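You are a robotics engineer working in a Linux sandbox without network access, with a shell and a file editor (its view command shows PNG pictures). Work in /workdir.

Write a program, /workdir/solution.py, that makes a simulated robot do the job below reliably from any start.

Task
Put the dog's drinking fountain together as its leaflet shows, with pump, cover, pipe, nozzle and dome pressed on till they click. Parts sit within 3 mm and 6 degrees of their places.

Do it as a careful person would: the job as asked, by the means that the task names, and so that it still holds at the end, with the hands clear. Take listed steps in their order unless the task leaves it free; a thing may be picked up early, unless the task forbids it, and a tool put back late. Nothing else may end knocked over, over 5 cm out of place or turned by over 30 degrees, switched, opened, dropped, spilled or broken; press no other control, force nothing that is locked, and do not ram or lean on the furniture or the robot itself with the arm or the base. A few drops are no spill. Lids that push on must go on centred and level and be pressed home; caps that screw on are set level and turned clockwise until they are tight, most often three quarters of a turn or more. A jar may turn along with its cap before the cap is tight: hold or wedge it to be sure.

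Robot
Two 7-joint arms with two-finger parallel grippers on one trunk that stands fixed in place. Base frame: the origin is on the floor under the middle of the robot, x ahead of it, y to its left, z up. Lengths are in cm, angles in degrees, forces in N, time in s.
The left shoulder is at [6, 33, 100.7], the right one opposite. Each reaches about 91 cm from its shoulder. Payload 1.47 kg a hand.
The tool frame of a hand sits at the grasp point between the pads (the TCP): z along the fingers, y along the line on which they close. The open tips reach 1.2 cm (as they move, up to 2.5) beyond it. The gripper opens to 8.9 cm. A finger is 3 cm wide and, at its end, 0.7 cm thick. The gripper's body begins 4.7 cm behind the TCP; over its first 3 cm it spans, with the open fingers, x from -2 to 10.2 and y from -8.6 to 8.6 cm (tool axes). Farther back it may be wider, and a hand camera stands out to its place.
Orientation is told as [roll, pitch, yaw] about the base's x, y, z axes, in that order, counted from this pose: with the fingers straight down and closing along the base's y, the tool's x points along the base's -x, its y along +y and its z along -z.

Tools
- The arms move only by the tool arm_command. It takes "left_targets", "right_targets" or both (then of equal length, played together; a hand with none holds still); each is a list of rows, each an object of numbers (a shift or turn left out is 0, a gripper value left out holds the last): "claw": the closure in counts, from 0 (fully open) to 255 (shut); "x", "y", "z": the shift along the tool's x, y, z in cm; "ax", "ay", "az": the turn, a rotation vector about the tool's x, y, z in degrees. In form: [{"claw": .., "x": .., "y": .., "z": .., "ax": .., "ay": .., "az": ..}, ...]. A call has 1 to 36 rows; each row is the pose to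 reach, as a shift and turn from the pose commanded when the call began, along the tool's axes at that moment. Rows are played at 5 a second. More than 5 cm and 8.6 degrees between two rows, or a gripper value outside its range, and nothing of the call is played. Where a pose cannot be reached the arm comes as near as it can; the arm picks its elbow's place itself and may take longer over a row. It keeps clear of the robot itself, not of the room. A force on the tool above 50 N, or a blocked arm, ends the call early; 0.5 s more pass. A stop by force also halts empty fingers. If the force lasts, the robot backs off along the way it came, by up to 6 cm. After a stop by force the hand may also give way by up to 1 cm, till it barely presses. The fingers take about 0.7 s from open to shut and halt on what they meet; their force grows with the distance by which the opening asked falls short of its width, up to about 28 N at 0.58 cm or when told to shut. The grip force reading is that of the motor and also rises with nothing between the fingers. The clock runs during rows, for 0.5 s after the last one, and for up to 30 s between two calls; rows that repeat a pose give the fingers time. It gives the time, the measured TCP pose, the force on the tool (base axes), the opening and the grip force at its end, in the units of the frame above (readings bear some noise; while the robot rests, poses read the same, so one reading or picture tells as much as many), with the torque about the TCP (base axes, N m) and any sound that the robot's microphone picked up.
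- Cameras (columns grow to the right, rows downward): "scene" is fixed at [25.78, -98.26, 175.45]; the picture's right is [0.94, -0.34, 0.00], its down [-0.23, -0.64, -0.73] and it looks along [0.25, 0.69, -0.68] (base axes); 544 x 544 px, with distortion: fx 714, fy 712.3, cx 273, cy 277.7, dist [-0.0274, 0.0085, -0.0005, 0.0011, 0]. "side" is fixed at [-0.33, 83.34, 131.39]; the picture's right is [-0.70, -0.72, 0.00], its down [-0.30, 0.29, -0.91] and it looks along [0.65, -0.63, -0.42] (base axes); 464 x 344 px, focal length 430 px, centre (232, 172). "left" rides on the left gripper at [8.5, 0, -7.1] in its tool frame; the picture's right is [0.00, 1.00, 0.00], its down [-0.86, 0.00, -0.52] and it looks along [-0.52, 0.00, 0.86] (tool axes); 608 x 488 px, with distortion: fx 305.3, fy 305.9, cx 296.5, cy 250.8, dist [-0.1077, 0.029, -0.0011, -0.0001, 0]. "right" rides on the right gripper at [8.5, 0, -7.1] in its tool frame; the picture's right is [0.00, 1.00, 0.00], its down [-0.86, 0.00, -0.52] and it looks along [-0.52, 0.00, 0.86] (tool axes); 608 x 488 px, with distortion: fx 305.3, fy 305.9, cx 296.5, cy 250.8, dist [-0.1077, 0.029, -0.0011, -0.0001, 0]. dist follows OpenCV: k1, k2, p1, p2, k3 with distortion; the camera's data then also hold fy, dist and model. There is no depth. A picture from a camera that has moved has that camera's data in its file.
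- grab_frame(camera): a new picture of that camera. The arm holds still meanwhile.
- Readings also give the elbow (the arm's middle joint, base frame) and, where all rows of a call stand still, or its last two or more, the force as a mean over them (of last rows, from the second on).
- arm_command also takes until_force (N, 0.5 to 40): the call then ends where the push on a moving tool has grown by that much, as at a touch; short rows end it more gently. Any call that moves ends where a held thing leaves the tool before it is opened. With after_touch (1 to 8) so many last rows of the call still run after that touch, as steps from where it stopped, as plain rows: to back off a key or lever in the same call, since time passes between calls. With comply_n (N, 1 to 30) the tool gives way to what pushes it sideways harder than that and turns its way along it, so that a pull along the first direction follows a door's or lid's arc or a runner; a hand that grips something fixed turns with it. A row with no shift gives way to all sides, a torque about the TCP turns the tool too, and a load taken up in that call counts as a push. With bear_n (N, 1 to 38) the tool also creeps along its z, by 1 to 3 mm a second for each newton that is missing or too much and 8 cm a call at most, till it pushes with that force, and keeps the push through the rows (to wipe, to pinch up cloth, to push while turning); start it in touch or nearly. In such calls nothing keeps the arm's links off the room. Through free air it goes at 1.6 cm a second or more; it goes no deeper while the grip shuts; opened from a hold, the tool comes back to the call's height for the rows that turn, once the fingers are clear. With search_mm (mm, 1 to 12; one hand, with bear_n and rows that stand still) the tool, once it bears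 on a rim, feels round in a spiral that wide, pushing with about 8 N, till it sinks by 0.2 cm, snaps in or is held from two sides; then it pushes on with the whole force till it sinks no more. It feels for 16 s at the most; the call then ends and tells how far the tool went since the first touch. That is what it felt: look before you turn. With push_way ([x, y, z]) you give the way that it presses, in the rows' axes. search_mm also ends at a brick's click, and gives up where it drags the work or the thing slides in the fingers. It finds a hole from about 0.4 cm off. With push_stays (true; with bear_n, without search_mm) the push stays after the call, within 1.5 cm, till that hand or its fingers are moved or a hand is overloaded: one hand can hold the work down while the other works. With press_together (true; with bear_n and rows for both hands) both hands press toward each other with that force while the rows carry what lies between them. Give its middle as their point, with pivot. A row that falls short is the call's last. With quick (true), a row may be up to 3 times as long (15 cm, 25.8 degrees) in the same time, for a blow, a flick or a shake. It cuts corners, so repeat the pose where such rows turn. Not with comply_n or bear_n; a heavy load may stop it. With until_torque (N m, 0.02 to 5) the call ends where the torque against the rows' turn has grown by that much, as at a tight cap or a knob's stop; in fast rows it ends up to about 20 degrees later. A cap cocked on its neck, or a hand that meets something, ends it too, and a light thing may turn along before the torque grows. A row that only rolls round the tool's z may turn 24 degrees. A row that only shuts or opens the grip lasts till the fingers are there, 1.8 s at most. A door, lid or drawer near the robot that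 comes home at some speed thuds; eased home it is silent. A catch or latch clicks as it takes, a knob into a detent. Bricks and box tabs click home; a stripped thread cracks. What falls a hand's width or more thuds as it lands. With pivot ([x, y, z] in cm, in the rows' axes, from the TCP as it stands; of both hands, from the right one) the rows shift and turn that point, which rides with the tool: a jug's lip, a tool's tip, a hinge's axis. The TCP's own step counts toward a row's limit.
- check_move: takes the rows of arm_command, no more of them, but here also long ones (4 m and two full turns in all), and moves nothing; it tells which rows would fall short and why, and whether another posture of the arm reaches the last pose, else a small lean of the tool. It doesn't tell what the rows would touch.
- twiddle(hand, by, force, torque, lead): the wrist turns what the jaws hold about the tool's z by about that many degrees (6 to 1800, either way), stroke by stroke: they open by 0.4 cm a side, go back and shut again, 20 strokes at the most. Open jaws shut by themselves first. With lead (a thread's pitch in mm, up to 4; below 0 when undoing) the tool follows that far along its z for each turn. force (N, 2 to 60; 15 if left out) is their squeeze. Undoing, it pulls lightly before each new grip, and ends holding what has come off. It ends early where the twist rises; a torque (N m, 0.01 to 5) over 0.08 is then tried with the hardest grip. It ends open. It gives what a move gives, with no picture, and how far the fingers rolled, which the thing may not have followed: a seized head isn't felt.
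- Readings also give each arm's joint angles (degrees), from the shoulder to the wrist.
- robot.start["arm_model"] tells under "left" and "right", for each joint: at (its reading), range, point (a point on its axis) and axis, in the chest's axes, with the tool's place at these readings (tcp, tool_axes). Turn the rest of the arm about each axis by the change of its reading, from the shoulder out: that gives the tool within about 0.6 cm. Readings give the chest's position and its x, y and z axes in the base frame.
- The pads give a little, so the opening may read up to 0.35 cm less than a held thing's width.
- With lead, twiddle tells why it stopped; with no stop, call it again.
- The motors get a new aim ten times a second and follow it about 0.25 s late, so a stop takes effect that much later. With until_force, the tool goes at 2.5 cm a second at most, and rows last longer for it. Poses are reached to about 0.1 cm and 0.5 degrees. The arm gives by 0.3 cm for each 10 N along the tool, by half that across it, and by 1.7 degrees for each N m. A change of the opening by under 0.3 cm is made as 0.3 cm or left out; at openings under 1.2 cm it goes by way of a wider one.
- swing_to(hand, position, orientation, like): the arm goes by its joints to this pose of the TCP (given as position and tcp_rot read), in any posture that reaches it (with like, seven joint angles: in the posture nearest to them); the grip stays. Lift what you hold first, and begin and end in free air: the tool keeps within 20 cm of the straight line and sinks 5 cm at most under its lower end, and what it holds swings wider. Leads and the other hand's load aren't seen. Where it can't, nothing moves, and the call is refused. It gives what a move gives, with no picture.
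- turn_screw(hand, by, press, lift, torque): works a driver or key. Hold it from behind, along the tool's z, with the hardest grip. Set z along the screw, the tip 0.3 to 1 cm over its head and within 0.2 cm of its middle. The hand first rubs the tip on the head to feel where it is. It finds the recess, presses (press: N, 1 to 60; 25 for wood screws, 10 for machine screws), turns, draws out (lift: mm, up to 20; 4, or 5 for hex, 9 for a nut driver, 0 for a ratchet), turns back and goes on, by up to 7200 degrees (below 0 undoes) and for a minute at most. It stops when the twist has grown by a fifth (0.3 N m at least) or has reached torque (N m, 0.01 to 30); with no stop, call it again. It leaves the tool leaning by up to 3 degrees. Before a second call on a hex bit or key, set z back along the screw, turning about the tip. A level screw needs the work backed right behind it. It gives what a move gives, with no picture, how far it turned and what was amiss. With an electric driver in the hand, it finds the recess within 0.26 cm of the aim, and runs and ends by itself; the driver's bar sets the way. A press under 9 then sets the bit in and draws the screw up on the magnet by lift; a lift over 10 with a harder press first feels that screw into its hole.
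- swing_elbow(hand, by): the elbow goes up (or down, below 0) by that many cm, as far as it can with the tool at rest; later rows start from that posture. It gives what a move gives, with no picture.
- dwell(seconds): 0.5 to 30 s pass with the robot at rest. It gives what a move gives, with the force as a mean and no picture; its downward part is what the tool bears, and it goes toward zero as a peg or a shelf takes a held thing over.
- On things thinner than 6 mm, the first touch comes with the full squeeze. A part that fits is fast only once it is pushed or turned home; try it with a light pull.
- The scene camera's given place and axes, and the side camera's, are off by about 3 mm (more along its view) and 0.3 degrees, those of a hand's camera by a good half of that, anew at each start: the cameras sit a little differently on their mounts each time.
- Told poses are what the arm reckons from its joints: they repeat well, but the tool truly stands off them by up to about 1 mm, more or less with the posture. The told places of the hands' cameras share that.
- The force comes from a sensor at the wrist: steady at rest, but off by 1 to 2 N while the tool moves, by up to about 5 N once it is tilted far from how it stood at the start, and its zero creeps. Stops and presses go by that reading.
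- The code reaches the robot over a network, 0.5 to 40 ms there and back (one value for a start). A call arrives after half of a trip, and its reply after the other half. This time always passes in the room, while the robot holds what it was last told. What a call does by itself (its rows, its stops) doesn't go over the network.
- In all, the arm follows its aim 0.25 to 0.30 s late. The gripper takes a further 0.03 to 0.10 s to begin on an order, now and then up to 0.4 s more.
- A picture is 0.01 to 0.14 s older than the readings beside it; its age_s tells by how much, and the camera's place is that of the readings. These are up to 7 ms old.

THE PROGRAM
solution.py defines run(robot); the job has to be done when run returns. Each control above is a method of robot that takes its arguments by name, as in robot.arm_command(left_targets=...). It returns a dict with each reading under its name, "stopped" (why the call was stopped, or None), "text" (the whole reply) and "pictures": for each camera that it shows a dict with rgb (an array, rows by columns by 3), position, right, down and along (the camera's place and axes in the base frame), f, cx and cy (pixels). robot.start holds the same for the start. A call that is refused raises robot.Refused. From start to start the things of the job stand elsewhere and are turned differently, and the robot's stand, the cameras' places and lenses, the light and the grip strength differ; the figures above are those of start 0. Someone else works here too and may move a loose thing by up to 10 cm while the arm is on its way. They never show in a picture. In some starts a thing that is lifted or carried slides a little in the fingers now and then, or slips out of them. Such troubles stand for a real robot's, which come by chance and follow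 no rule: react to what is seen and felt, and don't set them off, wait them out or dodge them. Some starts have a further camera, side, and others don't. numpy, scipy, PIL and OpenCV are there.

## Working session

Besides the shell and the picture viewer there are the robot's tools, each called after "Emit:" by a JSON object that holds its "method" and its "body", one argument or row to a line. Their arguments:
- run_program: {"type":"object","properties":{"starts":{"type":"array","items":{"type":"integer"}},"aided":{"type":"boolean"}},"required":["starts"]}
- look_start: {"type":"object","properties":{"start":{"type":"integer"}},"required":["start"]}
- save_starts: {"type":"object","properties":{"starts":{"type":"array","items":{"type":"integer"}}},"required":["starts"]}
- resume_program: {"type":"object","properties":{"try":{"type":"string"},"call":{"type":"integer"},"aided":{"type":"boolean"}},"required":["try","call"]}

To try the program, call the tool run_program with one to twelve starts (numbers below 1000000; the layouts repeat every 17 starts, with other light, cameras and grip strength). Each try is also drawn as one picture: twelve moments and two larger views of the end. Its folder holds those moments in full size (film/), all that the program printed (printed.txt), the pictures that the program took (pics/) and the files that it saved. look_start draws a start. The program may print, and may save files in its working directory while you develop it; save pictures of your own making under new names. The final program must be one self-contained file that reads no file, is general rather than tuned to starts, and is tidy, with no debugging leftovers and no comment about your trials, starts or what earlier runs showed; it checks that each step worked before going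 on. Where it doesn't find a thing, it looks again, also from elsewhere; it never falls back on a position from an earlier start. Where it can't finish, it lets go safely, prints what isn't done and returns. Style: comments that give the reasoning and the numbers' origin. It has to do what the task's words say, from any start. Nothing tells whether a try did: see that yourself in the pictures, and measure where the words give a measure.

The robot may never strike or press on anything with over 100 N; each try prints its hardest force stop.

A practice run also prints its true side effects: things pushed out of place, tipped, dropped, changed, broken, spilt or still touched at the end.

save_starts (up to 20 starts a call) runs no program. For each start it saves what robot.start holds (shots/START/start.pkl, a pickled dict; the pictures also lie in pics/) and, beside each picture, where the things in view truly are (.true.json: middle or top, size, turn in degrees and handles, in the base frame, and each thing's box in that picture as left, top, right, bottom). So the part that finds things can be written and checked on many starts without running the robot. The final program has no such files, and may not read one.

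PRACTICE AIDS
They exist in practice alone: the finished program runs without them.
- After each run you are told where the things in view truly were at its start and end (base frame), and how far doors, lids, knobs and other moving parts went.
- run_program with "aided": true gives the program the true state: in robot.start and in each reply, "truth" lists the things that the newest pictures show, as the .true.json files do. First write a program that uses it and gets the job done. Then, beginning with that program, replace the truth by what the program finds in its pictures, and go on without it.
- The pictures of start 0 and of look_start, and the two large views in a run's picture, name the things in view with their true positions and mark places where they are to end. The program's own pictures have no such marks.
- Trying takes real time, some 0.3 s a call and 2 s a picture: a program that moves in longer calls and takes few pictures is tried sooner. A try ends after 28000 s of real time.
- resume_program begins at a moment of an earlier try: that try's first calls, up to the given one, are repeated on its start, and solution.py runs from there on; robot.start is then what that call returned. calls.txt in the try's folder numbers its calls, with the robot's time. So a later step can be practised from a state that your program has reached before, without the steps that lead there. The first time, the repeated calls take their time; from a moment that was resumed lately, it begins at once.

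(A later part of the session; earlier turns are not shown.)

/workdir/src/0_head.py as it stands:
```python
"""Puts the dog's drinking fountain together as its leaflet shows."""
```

Emit:
{"method": "run_program", "body": {
  "starts": [18,19,21,23,24,26,27,28,29,30,31,32],
  "aided": true
}}

```text
start 18: the program ran to its end; ended at 811 s after 551 calls; force stops 0; side effects: none; picture: runs/017_start18/film.png
truly, at the start (base frame, cm): fountain basin middle [70.6, 4.2, 77.1], turned -98.0 degrees; impeller middle [77.5, 25.2, 75.3], turned 27.0 degrees; foam sleeve middle [52.3, -35.1, 75.7], turned 165.0 degrees; slotted tower middle [53.8, 5.7, 78.0], turned 15.0 degrees; filter holder middle [67.0, 24.4, 75.5], turned 169.0 degrees; charcoal filter middle [57.1, -16.2, 74.9], turned -35.0 degrees; charcoal filter middle [72.9, -42.3, 74.9], turned -17.0 degrees; steel drinking plate middle [87.0, -23.3, 75.2], turned 127.0 degrees; pump middle [69.5, -32.6, 75.6], turned -136.0 degrees; pump cover middle [60.0, -29.9, 75.6], turned -50.0 degrees; riser pipe middle [53.7, 23.9, 79.1], turned -91.0 degrees; nozzle middle [62.4, 35.2, 75.3], turned 173.0 degrees; splash dome middle [81.4, 42.7, 75.0], turned 124.0 degrees; peg stand middle [53.7, 23.9, 75.9], turned -91.0 degrees
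truly, at the end (base frame, cm): fountain basin middle [70.6, 4.2, 77.1], turned -98.0 degrees; impeller middle [70.6, 4.2, 77.5], turned -87.0 degrees; foam sleeve middle [70.5, 4.2, 77.3], turned -149.0 degrees; slotted tower middle [70.6, 4.3, 78.6], turned 60.0 degrees; filter holder middle [70.6, 4.3, 83.3], turned 150.0 degrees; charcoal filter middle [72.1, 6.8, 83.7], turned -29.0 degrees; charcoal filter middle [69.2, 1.9, 83.7], turned 150.0 degrees; steel drinking plate middle [70.5, 4.2, 85.2], turned -173.0 degrees; pump middle [70.6, 4.2, 76.2], turned -107.0 degrees; pump cover middle [70.6, 4.2, 78.8], turned -20.0 degrees; riser pipe middle [70.6, 4.2, 83.5], turned -105.0 degrees; nozzle middle [70.6, 4.2, 88.2], turned 101.0 degrees; splash dome middle [70.6, 4.2, 89.9], turned 90.0 degrees
The impeller: the impeller is no longer where it was.
The fountain is put together.
{'arm_command': 3395.8, 'grab_frame': 93.1, 'check_move': 49.8} real 3936 cpu 128 mounts [array([-0.27,  0.07, -0.24]), array([0.2 , 0.05, 0.04])] level 74.04025373976556

start 19: the program ran to its end; ended at 919 s after 698 calls; force stops 0; side effects: fountain dome is still touched; picture: runs/017_start19/film.png
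truly, at the start (base frame, cm): fountain basin middle [70.6, 6.5, 77.1], turned -9.0 degrees; impeller middle [53.9, 6.0, 75.3], turned -154.0 degrees; foam sleeve middle [50.9, -21.3, 75.7], turned 32.0 degrees; slotted tower middle [84.2, 28.8, 78.0], turned -155.0 degrees; filter holder middle [68.1, 46.8, 75.5], turned 157.0 degrees; charcoal filter middle [61.4, -13.8, 74.9], turned 97.0 degrees; charcoal filter middle [59.2, -37.7, 74.9], turned -101.0 degrees; steel drinking plate middle [76.1, -14.5, 75.2], turned 74.0 degrees; pump middle [79.6, -30.1, 75.6], turned 47.0 degrees; pump cover middle [48.4, -4.4, 75.6], turned 135.0 degrees; riser pipe middle [49.4, 30.2, 79.1], turned -83.0 degrees; nozzle middle [62.2, 26.6, 75.3], turned 169.0 degrees; splash dome middle [61.9, 34.5, 75.0], turned 161.0 degrees; peg stand middle [49.4, 30.2, 75.9], turned -83.0 degrees
truly, at the end (base frame, cm): fountain basin middle [70.6, 6.5, 77.1], turned -9.0 degrees; impeller middle [70.6, 6.5, 77.5], turned -136.0 degrees; foam sleeve middle [70.6, 6.5, 77.3], turned 74.0 degrees; slotted tower middle [70.6, 6.5, 78.6], turned -168.0 degrees; filter holder middle [70.6, 6.5, 83.3], turned 137.0 degrees; charcoal filter middle [72.6, 8.5, 83.7], turned -45.0 degrees; charcoal filter middle [68.7, 4.6, 83.7], turned 137.0 degrees; steel drinking plate middle [70.6, 6.5, 85.2], turned 101.0 degrees; pump middle [70.6, 6.5, 76.2], turned 76.0 degrees; pump cover middle [70.6, 6.5, 78.8], turned 164.0 degrees; riser pipe middle [70.6, 6.5, 83.5], turned -98.0 degrees; nozzle middle [70.4, 7.2, 88.7], turned 78.0 degrees; splash dome middle [51.7, 9.6, 75.1], turned -86.0 degrees; peg stand middle [49.4, 30.2, 75.9], turned -83.0 degrees
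The foam sleeve: stopped in row 4 (left hand): the held thing left the tool; the commanded pose is now the measured one.
The steel plate: there is no way to put it down as it is held.
The nozzle is at its height and has borne the full force, but a click has not been heard.
The dev push [0.15 0.01 1.02] e[-0.02 -0.12 -1.62] a5.0
The dome: its top is -0.7 cm off.
The dome: there is no way to put it down as it is held.
The dome: something is in the way on the table.
Not done: the dome could not be fitted.
{'arm_command': 4632.8, 'grab_frame': 105.9, 'check_move': 152.4} real 5260 cpu 124 mounts [array([-0.01,  0.01, -0.1 ]), array([-0.2 , -0.02,  0.3 ])] level 74.08025373976557

start 21: the program ran to its end; ended at 758 s after 508 calls; force stops 0; side effects: none; picture: runs/017_start21/film.png
truly, at the start (base frame, cm): fountain basin middle [67.1, 6.7, 77.1], turned 90.0 degrees; impeller middle [58.4, 20.8, 75.3], turned 150.0 degrees; foam sleeve middle [64.1, -8.1, 75.7], turned -95.0 degrees; slotted tower middle [71.1, 25.2, 78.0], turned 97.0 degrees; filter holder middle [74.6, 45.0, 75.5], turned 57.0 degrees; charcoal filter middle [53.3, -23.7, 74.9], turned 16.0 degrees; charcoal filter middle [50.2, -34.6, 74.9], turned 3.0 degrees; steel drinking plate middle [77.3, -19.9, 75.2], turned 111.0 degrees; pump middle [48.9, -10.7, 75.6], turned 74.0 degrees; pump cover middle [49.5, 19.8, 75.6], turned 164.0 degrees; riser pipe middle [50.4, 33.5, 79.1], turned -82.0 degrees; nozzle middle [80.5, 32.5, 75.3], turned -83.0 degrees; splash dome middle [82.9, 24.2, 75.0], turned -67.0 degrees; peg stand middle [50.4, 33.5, 75.9], turned -82.0 degrees
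truly, at the end (base frame, cm): fountain basin middle [67.1, 6.7, 77.1], turned 90.0 degrees; impeller middle [67.1, 6.6, 77.5], turned 149.0 degrees; foam sleeve middle [67.1, 6.6, 77.3], turned -109.0 degrees; slotted tower middle [67.1, 6.6, 78.6], turned 68.0 degrees; filter holder middle [67.1, 6.6, 83.3], turned 1.0 degrees; charcoal filter middle [67.0, 9.4, 83.7], turned 0.0 degrees; charcoal filter middle [67.0, 3.9, 83.7], turned 180.0 degrees; steel drinking plate middle [67.1, 6.6, 85.2], turned 127.0 degrees; pump middle [67.1, 6.7, 76.2], turned 87.0 degrees; pump cover middle [67.1, 6.7, 78.8], turned 163.0 degrees; riser pipe middle [67.1, 6.7, 83.5], turned -111.0 degrees; nozzle middle [66.9, 6.6, 88.5], turned -167.0 degrees; splash dome middle [82.9, 24.2, 75.0], turned -67.0 degrees; peg stand middle [50.4, 33.5, 75.9], turned -82.0 degrees
The filter holder: it has to be taken in another way.
The nozzle: its top is +0.4 cm off.
The nozzle: it is nowhere to be seen.
The nozzle: it is nowhere to be seen.
Not done: the nozzle could not be fitted.
{'arm_command': 2978.3, 'grab_frame': 123.1, 'check_move': 42.4} real 3511 cpu 133 mounts [array([-0.09, -0.29, -0.3 ]), array([-0.18, -0.06,  0.3 ])] level 74.02025373976556

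start 23: the program ran to its end; ended at 947 s after 717 calls; force stops 0; side effects: none; picture: runs/017_start23/film.png
truly, at the start (base frame, cm): fountain basin middle [66.6, 0.9, 77.1], turned -170.0 degrees; impeller middle [55.8, 40.1, 75.3], turned -156.0 degrees; foam sleeve middle [61.4, -25.2, 75.7], turned 108.0 degrees; slotted tower middle [61.2, 25.0, 78.0], turned -171.0 degrees; filter holder middle [77.5, 40.0, 75.5], turned -116.0 degrees; charcoal filter middle [46.9, -4.4, 74.9], turned 135.0 degrees; charcoal filter middle [52.9, -37.5, 74.9], turned 7.0 degrees; steel drinking plate middle [75.7, -24.0, 75.2], turned 29.0 degrees; pump middle [52.4, -24.1, 75.6], turned -127.0 degrees; pump cover middle [63.6, -40.1, 75.6], turned -133.0 degrees; riser pipe middle [49.4, 24.8, 79.1], turned -89.0 degrees; nozzle middle [82.5, 13.5, 75.3], turned 33.0 degrees; splash dome middle [73.5, 26.6, 75.0], turned -80.0 degrees; peg stand middle [49.4, 24.8, 75.9], turned -89.0 degrees
truly, at the end (base frame, cm): fountain basin middle [66.6, 0.9, 77.1], turned -170.0 degrees; impeller middle [66.5, 0.9, 77.5], turned 163.0 degrees; foam sleeve middle [66.6, 0.8, 77.3], turned 124.0 degrees; slotted tower middle [66.6, 0.9, 78.6], turned 174.0 degrees; filter holder middle [66.5, 0.9, 83.3], turned 180.0 degrees; charcoal filter middle [66.5, -1.9, 83.7], turned 179.0 degrees; charcoal filter middle [66.6, 3.7, 83.7], turned -2.0 degrees; steel drinking plate middle [66.5, 0.9, 85.2], turned 59.0 degrees; pump middle [66.6, 0.9, 76.2], turned -112.0 degrees; pump cover middle [66.6, 0.9, 78.8], turned -145.0 degrees; riser pipe middle [66.6, 0.9, 83.5], turned -106.0 degrees; nozzle middle [66.0, 1.2, 88.7], turned -134.0 degrees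; splash dome middle [80.1, 2.0, 75.1], turned -71.0 degrees
The pump cover: the pump cover is no longer where it was.
The nozzle is at its height and has borne the full force, but a click has not been heard.
The dev push [ 0.16 -0.02  0.87] e[-0.41  0.12 -0.97] a31.0
The dome: its top is -0.8 cm off.
The dev push [0.24 0.21 1.05] e[-0.5  -0.37 -1.27] a24.0
The dome: its top is -0.8 cm off.
The dome: there is no way to bring it to its place.
Not done: the dome could not be fitted.
{'arm_command': 4934.9, 'grab_frame': 119.6, 'check_move': 38.0} real 5463 cpu 136 mounts [array([-0.2 , -0.01,  0.06]), array([-0.11, -0.16, -0.04])] level 74.03025373976557

start 24: the program ran to its end; ended at 693 s after 495 calls; force stops 0; side effects: none; picture: runs/017_start24/film.png
truly, at the start (base frame, cm): fountain basin middle [66.9, 9.6, 77.1], turned -84.0 degrees; impeller middle [47.4, 27.1, 75.3], turned -102.0 degrees; foam sleeve middle [44.7, -16.2, 75.7], turned 59.0 degrees; slotted tower middle [63.6, 27.7, 78.0], turned -55.0 degrees; filter holder middle [72.7, 49.3, 75.5], turned 65.0 degrees; charcoal filter middle [46.5, 0.9, 74.9], turned 127.0 degrees; charcoal filter middle [64.3, -37.4, 74.9], turned -60.0 degrees; steel drinking plate middle [65.7, -15.6, 75.2], turned -86.0 degrees; pump middle [48.3, 19.9, 75.6], turned -113.0 degrees; pump cover middle [51.6, -27.5, 75.6], turned -150.0 degrees; riser pipe middle [53.4, 34.7, 79.1], turned -87.0 degrees; nozzle middle [48.6, 42.3, 75.8], turned -177.0 degrees; splash dome middle [79.5, 28.8, 75.0], turned 127.0 degrees; peg stand middle [53.4, 34.7, 75.9], turned -87.0 degrees
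truly, at the end (base frame, cm): fountain basin middle [66.9, 9.6, 77.1], turned -84.0 degrees; impeller middle [66.8, 9.6, 77.5], turned -104.0 degrees; foam sleeve middle [66.9, 9.7, 77.3], turned 95.0 degrees; slotted tower middle [66.9, 9.6, 78.6], turned 4.0 degrees; filter holder middle [66.9, 9.6, 83.3], turned 17.0 degrees; charcoal filter middle [65.9, 12.4, 83.7], turned 18.0 degrees; charcoal filter middle [67.6, 7.0, 83.7], turned -163.0 degrees; steel drinking plate middle [66.9, 9.6, 85.2], turned -71.0 degrees; pump middle [66.9, 9.6, 76.2], turned -114.0 degrees; pump cover middle [66.9, 9.6, 78.8], turned -120.0 degrees; riser pipe middle [66.9, 9.6, 83.5], turned -104.0 degrees; nozzle middle [66.8, 9.6, 88.2], turned 151.0 degrees; splash dome middle [66.8, 9.6, 89.9], turned 112.0 degrees; peg stand middle [53.4, 34.7, 75.9], turned -87.0 degrees
The riser pipe: the nozzle is no longer where it was.
The fountain is put together.
{'arm_command': 2744.5, 'grab_frame': 80.4, 'check_move': 51.1} real 3250 cpu 122 mounts [array([-0.22,  0.13, -0.3 ]), array([-0.24,  0.02,  0.03])] level 74.02025373976556

start 26: the program ran to its end; ended at 374 s after 237 calls; force stops 0; side effects: none; picture: runs/017_start26/film.png
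truly, at the start (base frame, cm): fountain basin middle [69.1, -2.2, 77.1], turned -88.0 degrees; impeller middle [56.1, 42.0, 75.3], turned -116.0 degrees; foam sleeve middle [54.1, -35.9, 75.7], turned -49.0 degrees; slotted tower middle [67.3, 36.5, 78.0], turned -15.0 degrees; filter holder middle [76.1, 18.1, 75.5], turned -63.0 degrees; charcoal filter middle [70.5, -24.8, 74.9], turned -81.0 degrees; charcoal filter middle [69.0, -48.5, 74.9], turned 21.0 degrees; steel drinking plate middle [86.6, -37.8, 75.2], turned 139.0 degrees; pump middle [55.1, -20.6, 75.6], turned -9.0 degrees; pump cover middle [57.9, -27.0, 75.6], turned -163.0 degrees; riser pipe middle [54.7, 24.9, 79.1], turned -90.0 degrees; nozzle middle [74.6, 34.2, 75.3], turned 154.0 degrees; splash dome middle [49.9, 7.5, 75.0], turned -158.0 degrees; peg stand middle [54.7, 24.9, 75.9], turned -90.0 degrees
truly, at the end (base frame, cm): fountain basin middle [69.1, -2.2, 77.1], turned -88.0 degrees; impeller middle [69.2, -2.2, 77.5], turned -151.0 degrees; foam sleeve middle [69.1, -2.2, 77.3], turned -18.0 degrees; slotted tower middle [70.5, 44.1, 78.0], turned -15.0 degrees; filter holder middle [76.1, 18.1, 75.5], turned -63.0 degrees; charcoal filter middle [70.5, -24.8, 74.9], turned -81.0 degrees; charcoal filter middle [69.0, -48.5, 74.9], turned 21.0 degrees; steel drinking plate middle [86.6, -37.8, 75.2], turned 139.0 degrees; pump middle [69.1, -2.2, 76.2], turned 6.0 degrees; pump cover middle [69.1, -2.2, 78.8], turned -133.0 degrees; riser pipe middle [54.7, 24.9, 79.1], turned -90.0 degrees; nozzle middle [74.6, 34.2, 75.3], turned 154.0 degrees; splash dome middle [49.9, 7.5, 75.0], turned -158.0 degrees
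The impeller: the slotted tower is no longer where it was.
The foam sleeve: its top is -0.4 cm off.
The foam sleeve: it is nowhere to be seen.
The foam sleeve: it is nowhere to be seen.
Not done: the foam sleeve could not be fitted.
{'arm_command': 1132.6, 'grab_frame': 70.2, 'check_move': 22.1} real 1586 cpu 98 mounts [array([-0.05,  0.1 , -0.03]), array([-0.29,  0.07, -0.1 ])] level 74.00025373976557

start 27: the program ran to its end; ended at 839 s after 570 calls; force stops 0; side effects: none; picture: runs/017_start27/film.png
truly, at the start (base frame, cm): fountain basin middle [65.0, 2.0, 77.1], turned -90.0 degrees; impeller middle [49.2, 43.5, 75.3], turned 173.0 degrees; foam sleeve middle [64.9, -28.9, 75.7], turned 20.0 degrees; slotted tower middle [70.4, 17.6, 78.0], turned 89.0 degrees; filter holder middle [75.7, 31.5, 75.5], turned 89.0 degrees; charcoal filter middle [47.7, -24.3, 74.9], turned 63.0 degrees; charcoal filter middle [59.4, -41.9, 74.9], turned -155.0 degrees; steel drinking plate middle [79.3, -17.8, 75.2], turned -98.0 degrees; pump middle [58.6, -17.1, 75.6], turned 109.0 degrees; pump cover middle [49.8, -38.7, 75.6], turned 73.0 degrees; riser pipe middle [53.1, 28.9, 79.1], turned -88.0 degrees; nozzle middle [52.5, 35.9, 76.1], turned -98.0 degrees; splash dome middle [83.3, 14.2, 75.0], turned 29.0 degrees; peg stand middle [53.1, 28.9, 75.9], turned -88.0 degrees
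truly, at the end (base frame, cm): fountain basin middle [65.0, 2.0, 77.1], turned -90.0 degrees; impeller middle [65.0, 1.9, 77.5], turned 136.0 degrees; foam sleeve middle [65.1, 2.0, 77.3], turned 63.0 degrees; slotted tower middle [64.9, 1.9, 78.6], turned 74.0 degrees; filter holder middle [65.0, 1.9, 83.3], turned 119.0 degrees; charcoal filter middle [67.6, 3.2, 83.7], turned -63.0 degrees; charcoal filter middle [62.5, 0.5, 83.7], turned 120.0 degrees; steel drinking plate middle [65.0, 2.0, 85.2], turned -86.0 degrees; pump middle [65.0, 2.0, 76.2], turned 124.0 degrees; pump cover middle [65.0, 2.0, 78.8], turned 118.0 degrees; riser pipe middle [65.0, 2.0, 83.5], turned -119.0 degrees; nozzle middle [64.9, 1.9, 88.6], turned 144.0 degrees; splash dome middle [83.3, 14.2, 75.0], turned 29.0 degrees; peg stand middle [53.1, 28.9, 75.9], turned -88.0 degrees
The dev push [0.03 0.11 0.6 ] e[ 0.04 -0.06 -0.46] a0.0
The nozzle: its top is +0.5 cm off.
The nozzle: it is nowhere to be seen.
The nozzle: it is nowhere to be seen.
Not done: the nozzle could not be fitted.
{'arm_command': 3758.0, 'grab_frame': 128.9, 'check_move': 45.6} real 4303 cpu 132 mounts [array([ 0.09, -0.02, -0.23]), array([ 0.2 ,  0.06, -0.19])] level 74.04025373976556

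start 28: the program ran to its end; ended at 806 s after 602 calls; force stops 0; side effects: none; picture: runs/017_start28/film.png
truly, at the start (base frame, cm): fountain basin middle [75.8, 13.2, 77.1], turned 7.0 degrees; impeller middle [55.4, 48.9, 75.3], turned 66.0 degrees; foam sleeve middle [61.5, -26.1, 75.7], turned -90.0 degrees; slotted tower middle [76.0, 31.9, 78.0], turned -81.0 degrees; filter holder middle [70.5, 52.1, 75.5], turned -57.0 degrees; charcoal filter middle [64.2, -9.0, 74.9], turned 88.0 degrees; charcoal filter middle [74.0, -32.9, 74.9], turned -32.0 degrees; steel drinking plate middle [77.9, -7.9, 75.2], turned -93.0 degrees; pump middle [66.1, -18.5, 75.6], turned -74.0 degrees; pump cover middle [57.2, -15.1, 75.6], turned 166.0 degrees; riser pipe middle [55.4, 35.6, 79.1], turned -102.0 degrees; nozzle middle [51.0, 21.3, 75.3], turned -95.0 degrees; splash dome middle [49.1, 8.9, 75.0], turned 98.0 degrees; peg stand middle [55.4, 35.6, 75.9], turned -102.0 degrees
truly, at the end (base frame, cm): fountain basin middle [75.8, 13.3, 77.1], turned 7.0 degrees; impeller middle [75.8, 13.3, 77.5], turned 31.0 degrees; foam sleeve middle [75.7, 13.3, 77.3], turned -73.0 degrees; slotted tower middle [75.8, 13.3, 78.6], turned -95.0 degrees; filter holder middle [75.7, 13.2, 83.3], turned -46.0 degrees; charcoal filter middle [73.7, 11.4, 83.7], turned 134.0 degrees; charcoal filter middle [77.7, 15.3, 83.7], turned -45.0 degrees; steel drinking plate middle [75.7, 13.2, 85.2], turned -77.0 degrees; pump middle [75.8, 13.3, 76.2], turned -45.0 degrees; pump cover middle [75.8, 13.3, 78.8], turned -163.0 degrees; riser pipe middle [75.8, 13.3, 83.5], turned -119.0 degrees; nozzle middle [75.5, 13.3, 88.5], turned 150.0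 degrees; splash dome middle [49.1, 8.9, 75.0], turned 98.0 degrees; peg stand middle [55.4, 35.6, 75.9], turned -102.0 degrees
The dev push [0.07 0.06 0.46] e[-0.05 -0.09 -0.51] a0.0
The nozzle: its top is +0.3 cm off.
The nozzle: it is nowhere to be seen.
The nozzle: it is nowhere to be seen.
Not done: the nozzle could not be fitted.
{'arm_command': 3800.8, 'grab_frame': 125.1, 'check_move': 53.0} real 4345 cpu 121 mounts [array([ 0.03, -0.07, -0.16]), array([-0.09,  0.07, -0.02])] level 73.99025373976556

start 29: the program ran to its end; ended at 774 s after 540 calls; force stops 0; side effects: none; picture: runs/017_start29/film.png
truly, at the start (base frame, cm): fountain basin middle [70.9, -4.5, 77.1], turned -91.0 degrees; impeller middle [50.2, 29.8, 75.3], turned 63.0 degrees; foam sleeve middle [59.1, -32.2, 75.7], turned -125.0 degrees; slotted tower middle [73.3, 35.7, 78.0], turned -21.0 degrees; filter holder middle [74.0, 19.2, 75.5], turned -30.0 degrees; charcoal filter middle [50.7, -21.5, 74.9], turned 149.0 degrees; charcoal filter middle [77.8, -46.9, 74.9], turned 160.0 degrees; steel drinking plate middle [85.4, -34.3, 75.2], turned 0.0 degrees; pump middle [50.8, 12.9, 75.6], turned -100.0 degrees; pump cover middle [65.6, -19.7, 75.6], turned -168.0 degrees; riser pipe middle [59.9, 20.5, 79.1], turned -85.0 degrees; nozzle middle [65.8, 40.5, 75.3], turned -91.0 degrees; splash dome middle [52.3, 39.6, 75.0], turned 70.0 degrees; peg stand middle [59.9, 20.5, 75.9], turned -85.0 degrees
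truly, at the end (base frame, cm): fountain basin middle [70.6, -4.3, 77.1], turned -91.0 degrees; impeller middle [70.6, -4.3, 77.5], turned 29.0 degrees; foam sleeve middle [70.6, -4.4, 77.3], turned -98.0 degrees; slotted tower middle [70.6, -4.4, 78.6], turned -50.0 degrees; filter holder middle [70.5, -4.4, 83.3], turned -43.0 degrees; charcoal filter middle [72.3, -2.2, 83.7], turned -42.0 degrees; charcoal filter middle [68.4, -6.4, 83.7], turned 136.0 degrees; steel drinking plate middle [70.5, -4.4, 85.2], turned 30.0 degrees; pump middle [70.6, -4.3, 76.2], turned -115.0 degrees; pump cover middle [70.6, -4.3, 78.8], turned -164.0 degrees; riser pipe middle [70.6, -4.3, 83.5], turned -105.0 degrees; nozzle middle [70.4, -4.3, 88.5], turned 150.0 degrees; splash dome middle [52.3, 39.6, 75.0], turned 70.0 degrees
The riser pipe: the arm fell short of its aim.
The riser pipe: the arm fell short of its aim.
The nozzle: its top is +0.4 cm off.
The nozzle: it is nowhere to be seen.
The nozzle: it is nowhere to be seen.
Not done: the nozzle could not be fitted.
{'arm_command': 3125.4, 'grab_frame': 129.4, 'check_move': 31.2} real 3675 cpu 130 mounts [array([-0.17, -0.24,  0.02]), array([ 0.07, -0.17, -0.13])] level 73.94025373976557

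start 30: the program ran to its end; ended at 388 s after 147 calls; force stops 0; side effects: none; picture: runs/017_start30/film.png
truly, at the start (base frame, cm): fountain basin middle [68.5, -1.3, 77.1], turned -81.0 degrees; impeller middle [47.3, 16.3, 76.1], turned 27.0 degrees; foam sleeve middle [61.8, -31.6, 75.7], turned -166.0 degrees; slotted tower middle [50.7, 2.9, 78.0], turned 27.0 degrees; filter holder middle [66.4, 36.3, 75.5], turned 45.0 degrees; charcoal filter middle [59.4, -19.6, 74.9], turned 174.0 degrees; charcoal filter middle [56.9, -47.0, 74.9], turned -164.0 degrees; steel drinking plate middle [79.3, -33.2, 75.2], turned 11.0 degrees; pump middle [52.2, -6.1, 75.6], turned -50.0 degrees; pump cover middle [46.9, -30.7, 75.6], turned -172.0 degrees; riser pipe middle [50.0, 24.6, 79.1], turned -87.0 degrees; nozzle middle [47.6, -13.0, 75.3], turned 95.0 degrees; splash dome middle [85.7, -5.8, 75.0], turned -33.0 degrees; peg stand middle [50.0, 24.6, 75.9], turned -87.0 degrees
truly, at the end (base frame, cm): fountain basin middle [68.5, -1.3, 77.1], turned -81.0 degrees; impeller middle [47.3, 16.3, 76.1], turned 27.0 degrees; foam sleeve middle [61.8, -31.6, 75.7], turned -166.0 degrees; slotted tower middle [50.7, 2.9, 78.0], turned 27.0 degrees; filter holder middle [66.4, 36.3, 75.5], turned 45.0 degrees; charcoal filter middle [59.4, -19.6, 74.9], turned 174.0 degrees; charcoal filter middle [56.9, -47.0, 74.9], turned -164.0 degrees; steel drinking plate middle [79.3, -33.2, 75.2], turned 11.0 degrees; pump middle [52.2, -6.1, 75.6], turned -50.0 degrees; pump cover middle [46.9, -30.7, 75.6], turned -172.0 degrees; riser pipe middle [50.0, 24.6, 79.1], turned -87.0 degrees; nozzle middle [47.6, -13.0, 75.3], turned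 95.0 degrees; splash dome middle [85.7, -5.8, 75.0], turned -33.0 degrees
The pump: it is nowhere to be seen.
The pump: it is nowhere to be seen.
The pump: it is nowhere to be seen.
Not done: the pump could not be fitted.
{'arm_command': 1031.3, 'grab_frame': 100.9, 'check_move': 0.9} real 1547 cpu 167 mounts [array([-0.09,  0.06, -0.18]), array([-0.12, -0.16, -0.07])] level 74.05025373976557

start 31: the program ran to its end; ended at 808 s after 570 calls; force stops 1, the hardest at 50 N; side effects: none; picture: runs/017_start31/film.png
truly, at the start (base frame, cm): fountain basin middle [63.7, 4.6, 77.1], turned -87.0 degrees; impeller middle [74.0, 27.5, 75.3], turned -161.0 degrees; foam sleeve middle [49.9, -35.1, 75.7], turned -30.0 degrees; slotted tower middle [65.9, 23.4, 78.0], turned 162.0 degrees; filter holder middle [59.1, 49.4, 75.5], turned 18.0 degrees; charcoal filter middle [80.6, 10.7, 74.9], turned -111.0 degrees; charcoal filter middle [61.9, -35.2, 74.9], turned -164.0 degrees; steel drinking plate middle [74.2, -18.9, 75.2], turned 82.0 degrees; pump middle [48.4, -8.1, 75.6], turned 180.0 degrees; pump cover middle [50.9, -26.1, 75.6], turned -13.0 degrees; riser pipe middle [52.5, 29.4, 79.1], turned -75.0 degrees; nozzle middle [74.3, 32.3, 75.3], turned 77.0 degrees; splash dome middle [83.0, 36.0, 75.0], turned -116.0 degrees; peg stand middle [52.5, 29.4, 75.9], turned -75.0 degrees
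truly, at the end (base frame, cm): fountain basin middle [63.7, 4.6, 77.1], turned -87.0 degrees; impeller middle [63.7, 4.6, 77.5], turned -107.0 degrees; foam sleeve middle [63.7, 4.5, 77.3], turned 3.0 degrees; slotted tower middle [63.7, 4.6, 78.6], turned 148.0 degrees; filter holder middle [63.7, 4.6, 83.3], turned -29.0 degrees; charcoal filter middle [65.3, 7.0, 83.7], turned -31.0 degrees; charcoal filter middle [62.4, 2.0, 83.7], turned 151.0 degrees; steel drinking plate middle [63.6, 4.6, 85.2], turned 95.0 degrees; pump middle [63.7, 4.6, 76.2], turned -150.0 degrees; pump cover middle [63.7, 4.6, 78.8], turned 1.0 degrees; riser pipe middle [63.7, 4.6, 83.5], turned -104.0 degrees; nozzle middle [63.7, 4.6, 88.2], turned 69.0 degrees; splash dome middle [63.6, 4.6, 89.9], turned -148.0 degrees; peg stand middle [52.6, 29.4, 75.9], turned -75.0 degrees
The dev push [ 0.05 -0.05  0.57] e[ 0.06  0.13 -0.57] a0.0
The fountain is put together.
{'arm_command': 3887.7, 'grab_frame': 95.8, 'check_move': 47.9} real 4395 cpu 116 mounts [array([0.01, 0.07, 0.04]), array([-0.14,  0.02,  0.04])] level 73.93025373976556

start 32: the program ran to its end; ended at 389 s after 248 calls; force stops 0; side effects: none; picture: runs/017_start32/film.png
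truly, at the start (base frame, cm): fountain basin middle [64.6, 7.6, 77.1], turned -92.0 degrees; impeller middle [82.7, 20.3, 75.3], turned 123.0 degrees; foam sleeve middle [48.5, -34.5, 75.7], turned -117.0 degrees; slotted tower middle [62.9, 23.8, 78.0], turned -93.0 degrees; filter holder middle [68.0, 35.5, 75.5], turned 176.0 degrees; charcoal filter middle [53.7, -21.3, 74.9], turned -171.0 degrees; charcoal filter middle [63.7, -33.2, 74.9], turned -9.0 degrees; steel drinking plate middle [73.3, -13.1, 75.2], turned 108.0 degrees; pump middle [49.9, 13.5, 75.6], turned 129.0 degrees; pump cover middle [58.6, -11.5, 75.6], turned 124.0 degrees; riser pipe middle [51.3, 32.7, 79.1], turned -83.0 degrees; nozzle middle [58.1, 32.1, 75.3], turned -2.0 degrees; splash dome middle [75.8, 24.3, 75.0], turned 117.0 degrees; peg stand middle [51.3, 32.7, 75.9], turned -83.0 degrees
truly, at the end (base frame, cm): fountain basin middle [64.6, 7.6, 77.1], turned -92.0 degrees; impeller middle [64.6, 7.7, 77.5], turned 104.0 degrees; foam sleeve middle [64.6, 7.6, 77.3], turned -92.0 degrees; slotted tower middle [62.9, 23.8, 78.0], turned -93.0 degrees; filter holder middle [68.0, 35.5, 75.5], turned 176.0 degrees; charcoal filter middle [53.7, -21.3, 74.9], turned -171.0 degrees; charcoal filter middle [63.7, -33.2, 74.9], turned -9.0 degrees; steel drinking plate middle [73.3, -13.1, 75.2], turned 108.0 degrees; pump middle [64.6, 7.6, 76.2], turned 113.0 degrees; pump cover middle [64.6, 7.6, 78.8], turned 139.0 degrees; riser pipe middle [51.3, 32.7, 79.1], turned -83.0 degrees; nozzle middle [58.1, 32.1, 75.3], turned -2.0 degrees; splash dome middle [75.8, 24.3, 75.0], turned 117.0 degrees; peg stand middle [51.3, 32.7, 75.9], turned -83.0 degrees
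The pump: the pump is no longer where it was.
The foam sleeve: its top is -0.5 cm off.
The foam sleeve: it is nowhere to be seen.
The foam sleeve: it is nowhere to be seen.
Not done: the foam sleeve could not be fitted.
{'arm_command': 1167.5, 'grab_frame': 81.0, 'check_move': 18.1} real 1619 cpu 94 mounts [array([-0.26, -0.05,  0.02]), array([-0.09,  0.07, -0.02])] level 74.04025373976556
```

```bash
cd /workdir
for s in 18 24 31 21; do echo == $s; awk '/ROUTE nozzle/{f=1} /ROUTE dome|^The nozzle/{if(f)exit} f' runs/017_start$s/log.txt | grep -v "lower\|^ pic\|stack True" | cut -c1-125 | awk '/nudge/{n++; if(n%3!=1) next} {print}' | tail -32; done
```

```text
== 18
ROUTE nozzle left [62.13 35.22 76.68] tilt57 az-7 -> seat cpu4
  confirm nozzle True 0.48 [62.41 35.37 75.33] lean90 e[0.01 0.17 0.03] a0.5
  confirm nozzle True 0.38 [62.39 35.38 75.34] lean90 e[-0.01  0.18  0.04] a0.3
   grip 0.0 -> 2.59 27.6N F[ 0.   4.4 -1.8]
  hold 0.70 d[-0.29 -0.13  0.1 ] r[-0.07  0.12  0.05] e[ 0.08 -0.17  0.15] a1.1
  hold 0.77 d[ 0.01 -0.02  0.01] r[ 0. -0. -0.] e[ 0.03 -0.15  0.08] a0.8
   sink free=False off[ 0.03 -0.08  0.99]
     nudge [70.4   5.73 89.51] F[-0.1 -0.9  2.6] w2.59
     nudge [70.48  5.71 89.42] F[-1.4 -1.1  0.6] w2.59
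  INSERT False
   sink free=False off[-0.   -0.12  0.8 ]
     nudge [70.37  5.59 89.47] F[ 1.8 -0.7  4.8] w2.59
     nudge [70.43  5.57 89.26] F[-0.4  0.4  2.2] w2.59
  INSERT True
   sink free=False off[0.05 0.04 1.71]
     nudge [70.82  4.05 93.15] F[0.1 2.  8.4] w0.0
  !! t758 left heard=snap stopped=None [70.62  4.17 92.65] tilt17 az-30 w0.0
     nudge [70.62  4.17 92.65] F[-0.2  2.8 16.7] w0.0
     nudge [70.9   4.16 92.67] F[-0.5  1.1  0.3] w0.0
  FEEL 0.23 clicks=4 t761
== 24
ROUTE nozzle left [49.07 42.28 77.78] tilt24 az2 -> seat cpu5
  confirm nozzle True 0.52 [48.55 42.23 75.84] lean66 e[-0.05 -0.07  0.04] a133.2
  confirm nozzle True 0.55 [48.41 42.24 75.84] lean66 e[-0.19 -0.06  0.04] a133.4
   grip 0.0 -> 2.59 28.2N F[ 0.3  0.4 -0.1]
  hold 0.90 d[-0.   -0.04 -0.  ] r[-0. -0. -0.] e[-0.07  0.05 -0.12] a0.9
  hold 0.89 d[-0.01  0.04 -0.01] r[-0. -0. -0.] e[-0.01  0.06 -0.13] a1.0
   sink free=False off[-0.   -0.03  0.86]
     nudge [65.41 10.39 90.07] F[ 0.1 -0.8  2.6] w2.59
     nudge [65.39 10.4  90.06] F[ 0.4 -0.9  1.2] w2.59
  INSERT True
   sink free=False off[-0.03 -0.02  1.71]
     nudge [66.69  9.72 92.71] F[ 1.1  0.3 11.2] w0.0
  !! t633 left heard=snap stopped=None [66.67  9.75 92.25] tilt1 az-15 w0.0
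     nudge [66.75  9.74 92.25] F[0.5 0.2 7.4] w0.0
  FEEL 0.04 clicks=4 t636
== 31
     nudge [64.4   5.69 89.63] F[-2.7  1.6  5.3] w2.57
     nudge [64.33  5.72 89.58] F[-1.   1.1  2.5] w2.57
  INSERT False
   sink free=False off[-0.03 -0.    1.14]
     nudge [64.45  5.93 89.41] F[-1.3  1.1  7.7] w2.57
  INSERT False
   sink free=False off[ 0.01 -0.03  1.32]
     nudge [64.49  5.81 89.52] F[-2.   1.2  4. ] w2.57
     nudge [64.52  5.79 89.51] F[-3.7  1.4  2.6] w2.57
  INSERT False
   sink free=False off[-0.05 -0.2   1.21]
     nudge [64.38  5.9  89.48] F[-0.4 -0.9  7.5] w2.57
  !! t717 left heard=pop stopped=None [64.35  6.06 89.53] tilt33 az57 w2.57
  INSERT False
  !! t719 left heard=snap stopped=None [64.21  5.75 90.22] tilt33 az58 w2.57
   sink free=False off[ 0.15 -0.02  1.15]
     nudge [64.34  5.84 89.52] F[1.1 0.8 6.3] w2.57
  INSERT False
   sink free=False off[ 0.09 -0.    1.28]
     nudge [64.56  5.62 89.74] F[-2.5  2.2  5.6] w2.57
     nudge [64.41  5.77 89.53] F[-1.3  2.2  6.4] w2.57
  INSERT False
   sink free=False off[ 0.01 -0.02  1.03]
     nudge [64.35  5.85 89.47] F[-0.2  0.4  8.6] w2.57
     nudge [64.39  5.84 89.13] F[-1.3  1.5 18.3] w2.57
     nudge [64.46  5.81 89.1 ] F[-2.5  0.8  4.2] w2.54
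The dev push [ 0.05 -0.05  0.57] e[ 0.06  0.13 -0.57] a0.0
   sink free=False off[-0.06 -0.01  1.45]
     nudge [63.61  4.74 92.67] F[-0.1  0.8 11. ] w0.0
     nudge [63.48  4.76 92.6 ] F[ 0.2  1.1 24.4] w0.0
  !! t756 left heard=snap stopped=stopped in row 1 (left hand): the force on the tool passed its limit at 50 N (the readings 
  FEEL 0.05 clicks=4 t757
== 21
ROUTE nozzle left [79.91 32.24 77.56] tilt25 az-88 -> [ 50.11 -20.2   75.32] cpu5
  confirm nozzle True 0.45 [80.78 32.44 75.31] lean90 e[ 0.28 -0.06  0.01] a0.3
  confirm nozzle True 0.41 [80.71 32.5  75.31] lean90 e[ 0.21 -0.    0.01] a0.6
   grip 0.0 -> 2.55 28.3N F[ 0.2 -0.6  0.1]
  hold 0.77 d[-0.04 -0.11 -0.02] r[-0.  0.  0.] e[0.15 0.07 0.07] a89.1
   sink free=False off[-0.03  0.01  0.5 ]
ROUTE nozzle right [ 51.64 -21.08  76.96] tilt40 az-30 -> seat cpu6
  confirm nozzle True 0.48 [ 51.32 -21.1   75.32] lean90 e[ 0.02 -0.1   0.02] a89.9
  confirm nozzle True 0.48 [ 51.18 -21.05  75.32] lean90 e[-0.12 -0.05  0.02] a89.6
   grip 0.0 -> 2.55 28.4N F[1.3 1.3 3. ]
  hold 0.89 d[-0.05  0.01 -0.03] r[ 0. -0.  0.] e[ 0.11 -0.06 -0.04] a0.3
  hold 0.86 d[ 0.02 -0.03  0.01] r[0. 0. 0.] e[ 0.06 -0.08  0.01] a1.3
   sink free=False off[-0.08 -0.01  0.94]
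     nudge [65.79  5.81 89.23] F[-3.1 -2.5  3.6] w2.55
     nudge [65.74  5.78 89.15] F[-0.9 -1.2  6.3] w2.55
  INSERT True
   sink free=False off[0.01 0.11 1.95]
     nudge [67.67  6.9  93.47] F[-0.2  0.6  5. ] w0.0
     nudge [67.3   6.78 93.09] F[-0.4  0.  14.5] w0.0
     nudge [67.22  6.69 93.02] F[-0.2  1.1 26.8] w0.0
  !! t647 right heard=None stopped=stopped in row 1 (right hand): the arm was blocked; the commanded pose is now the measured
     nudge [67.16  6.58 92.87] F[-1.5 -0.7  3. ] w0.0
  FEEL 0.45 clicks=3 t648
```

```bash
cd /workdir; ls; wc -l src/*; cat build.sh; ls runs | tail -30
```

```text
__pycache__
build.sh
pics
runs
shots
solution.py
src
start0
tmp
    1 src/0_head.py
  260 src/a_geometry.py
  125 src/b_parts.py
  211 src/c_vision.py
  312 src/d_scene.py
  186 src/e_arm.py
  240 src/f_plan.py
  325 src/g_job.py
 1660 total
#!/bin/sh
cd /workdir
cat src/0_head.py src/[a-y]_*.py > solution.py
[ "$1" = dev ] && cat tmp/z_dev.py >> solution.py
[ "$1" = bench ] && cat tmp/z_dev.py tmp/z_res.py tmp/z_bench.py >> solution.py
python3 -m py_compile solution.py
010_start12
010_start13
010_start2
010_start3
010_start4
010_start5
010_start6
010_start7
010_start9
011_start8
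012_start8
013_start0
013_start3
013_start5
013_start8
014_start3
015_start3
016_start3
017_start18
017_start19
017_start21
017_start23
017_start24
017_start26
017_start27
017_start28
017_start29
017_start30
017_start31
017_start32
```

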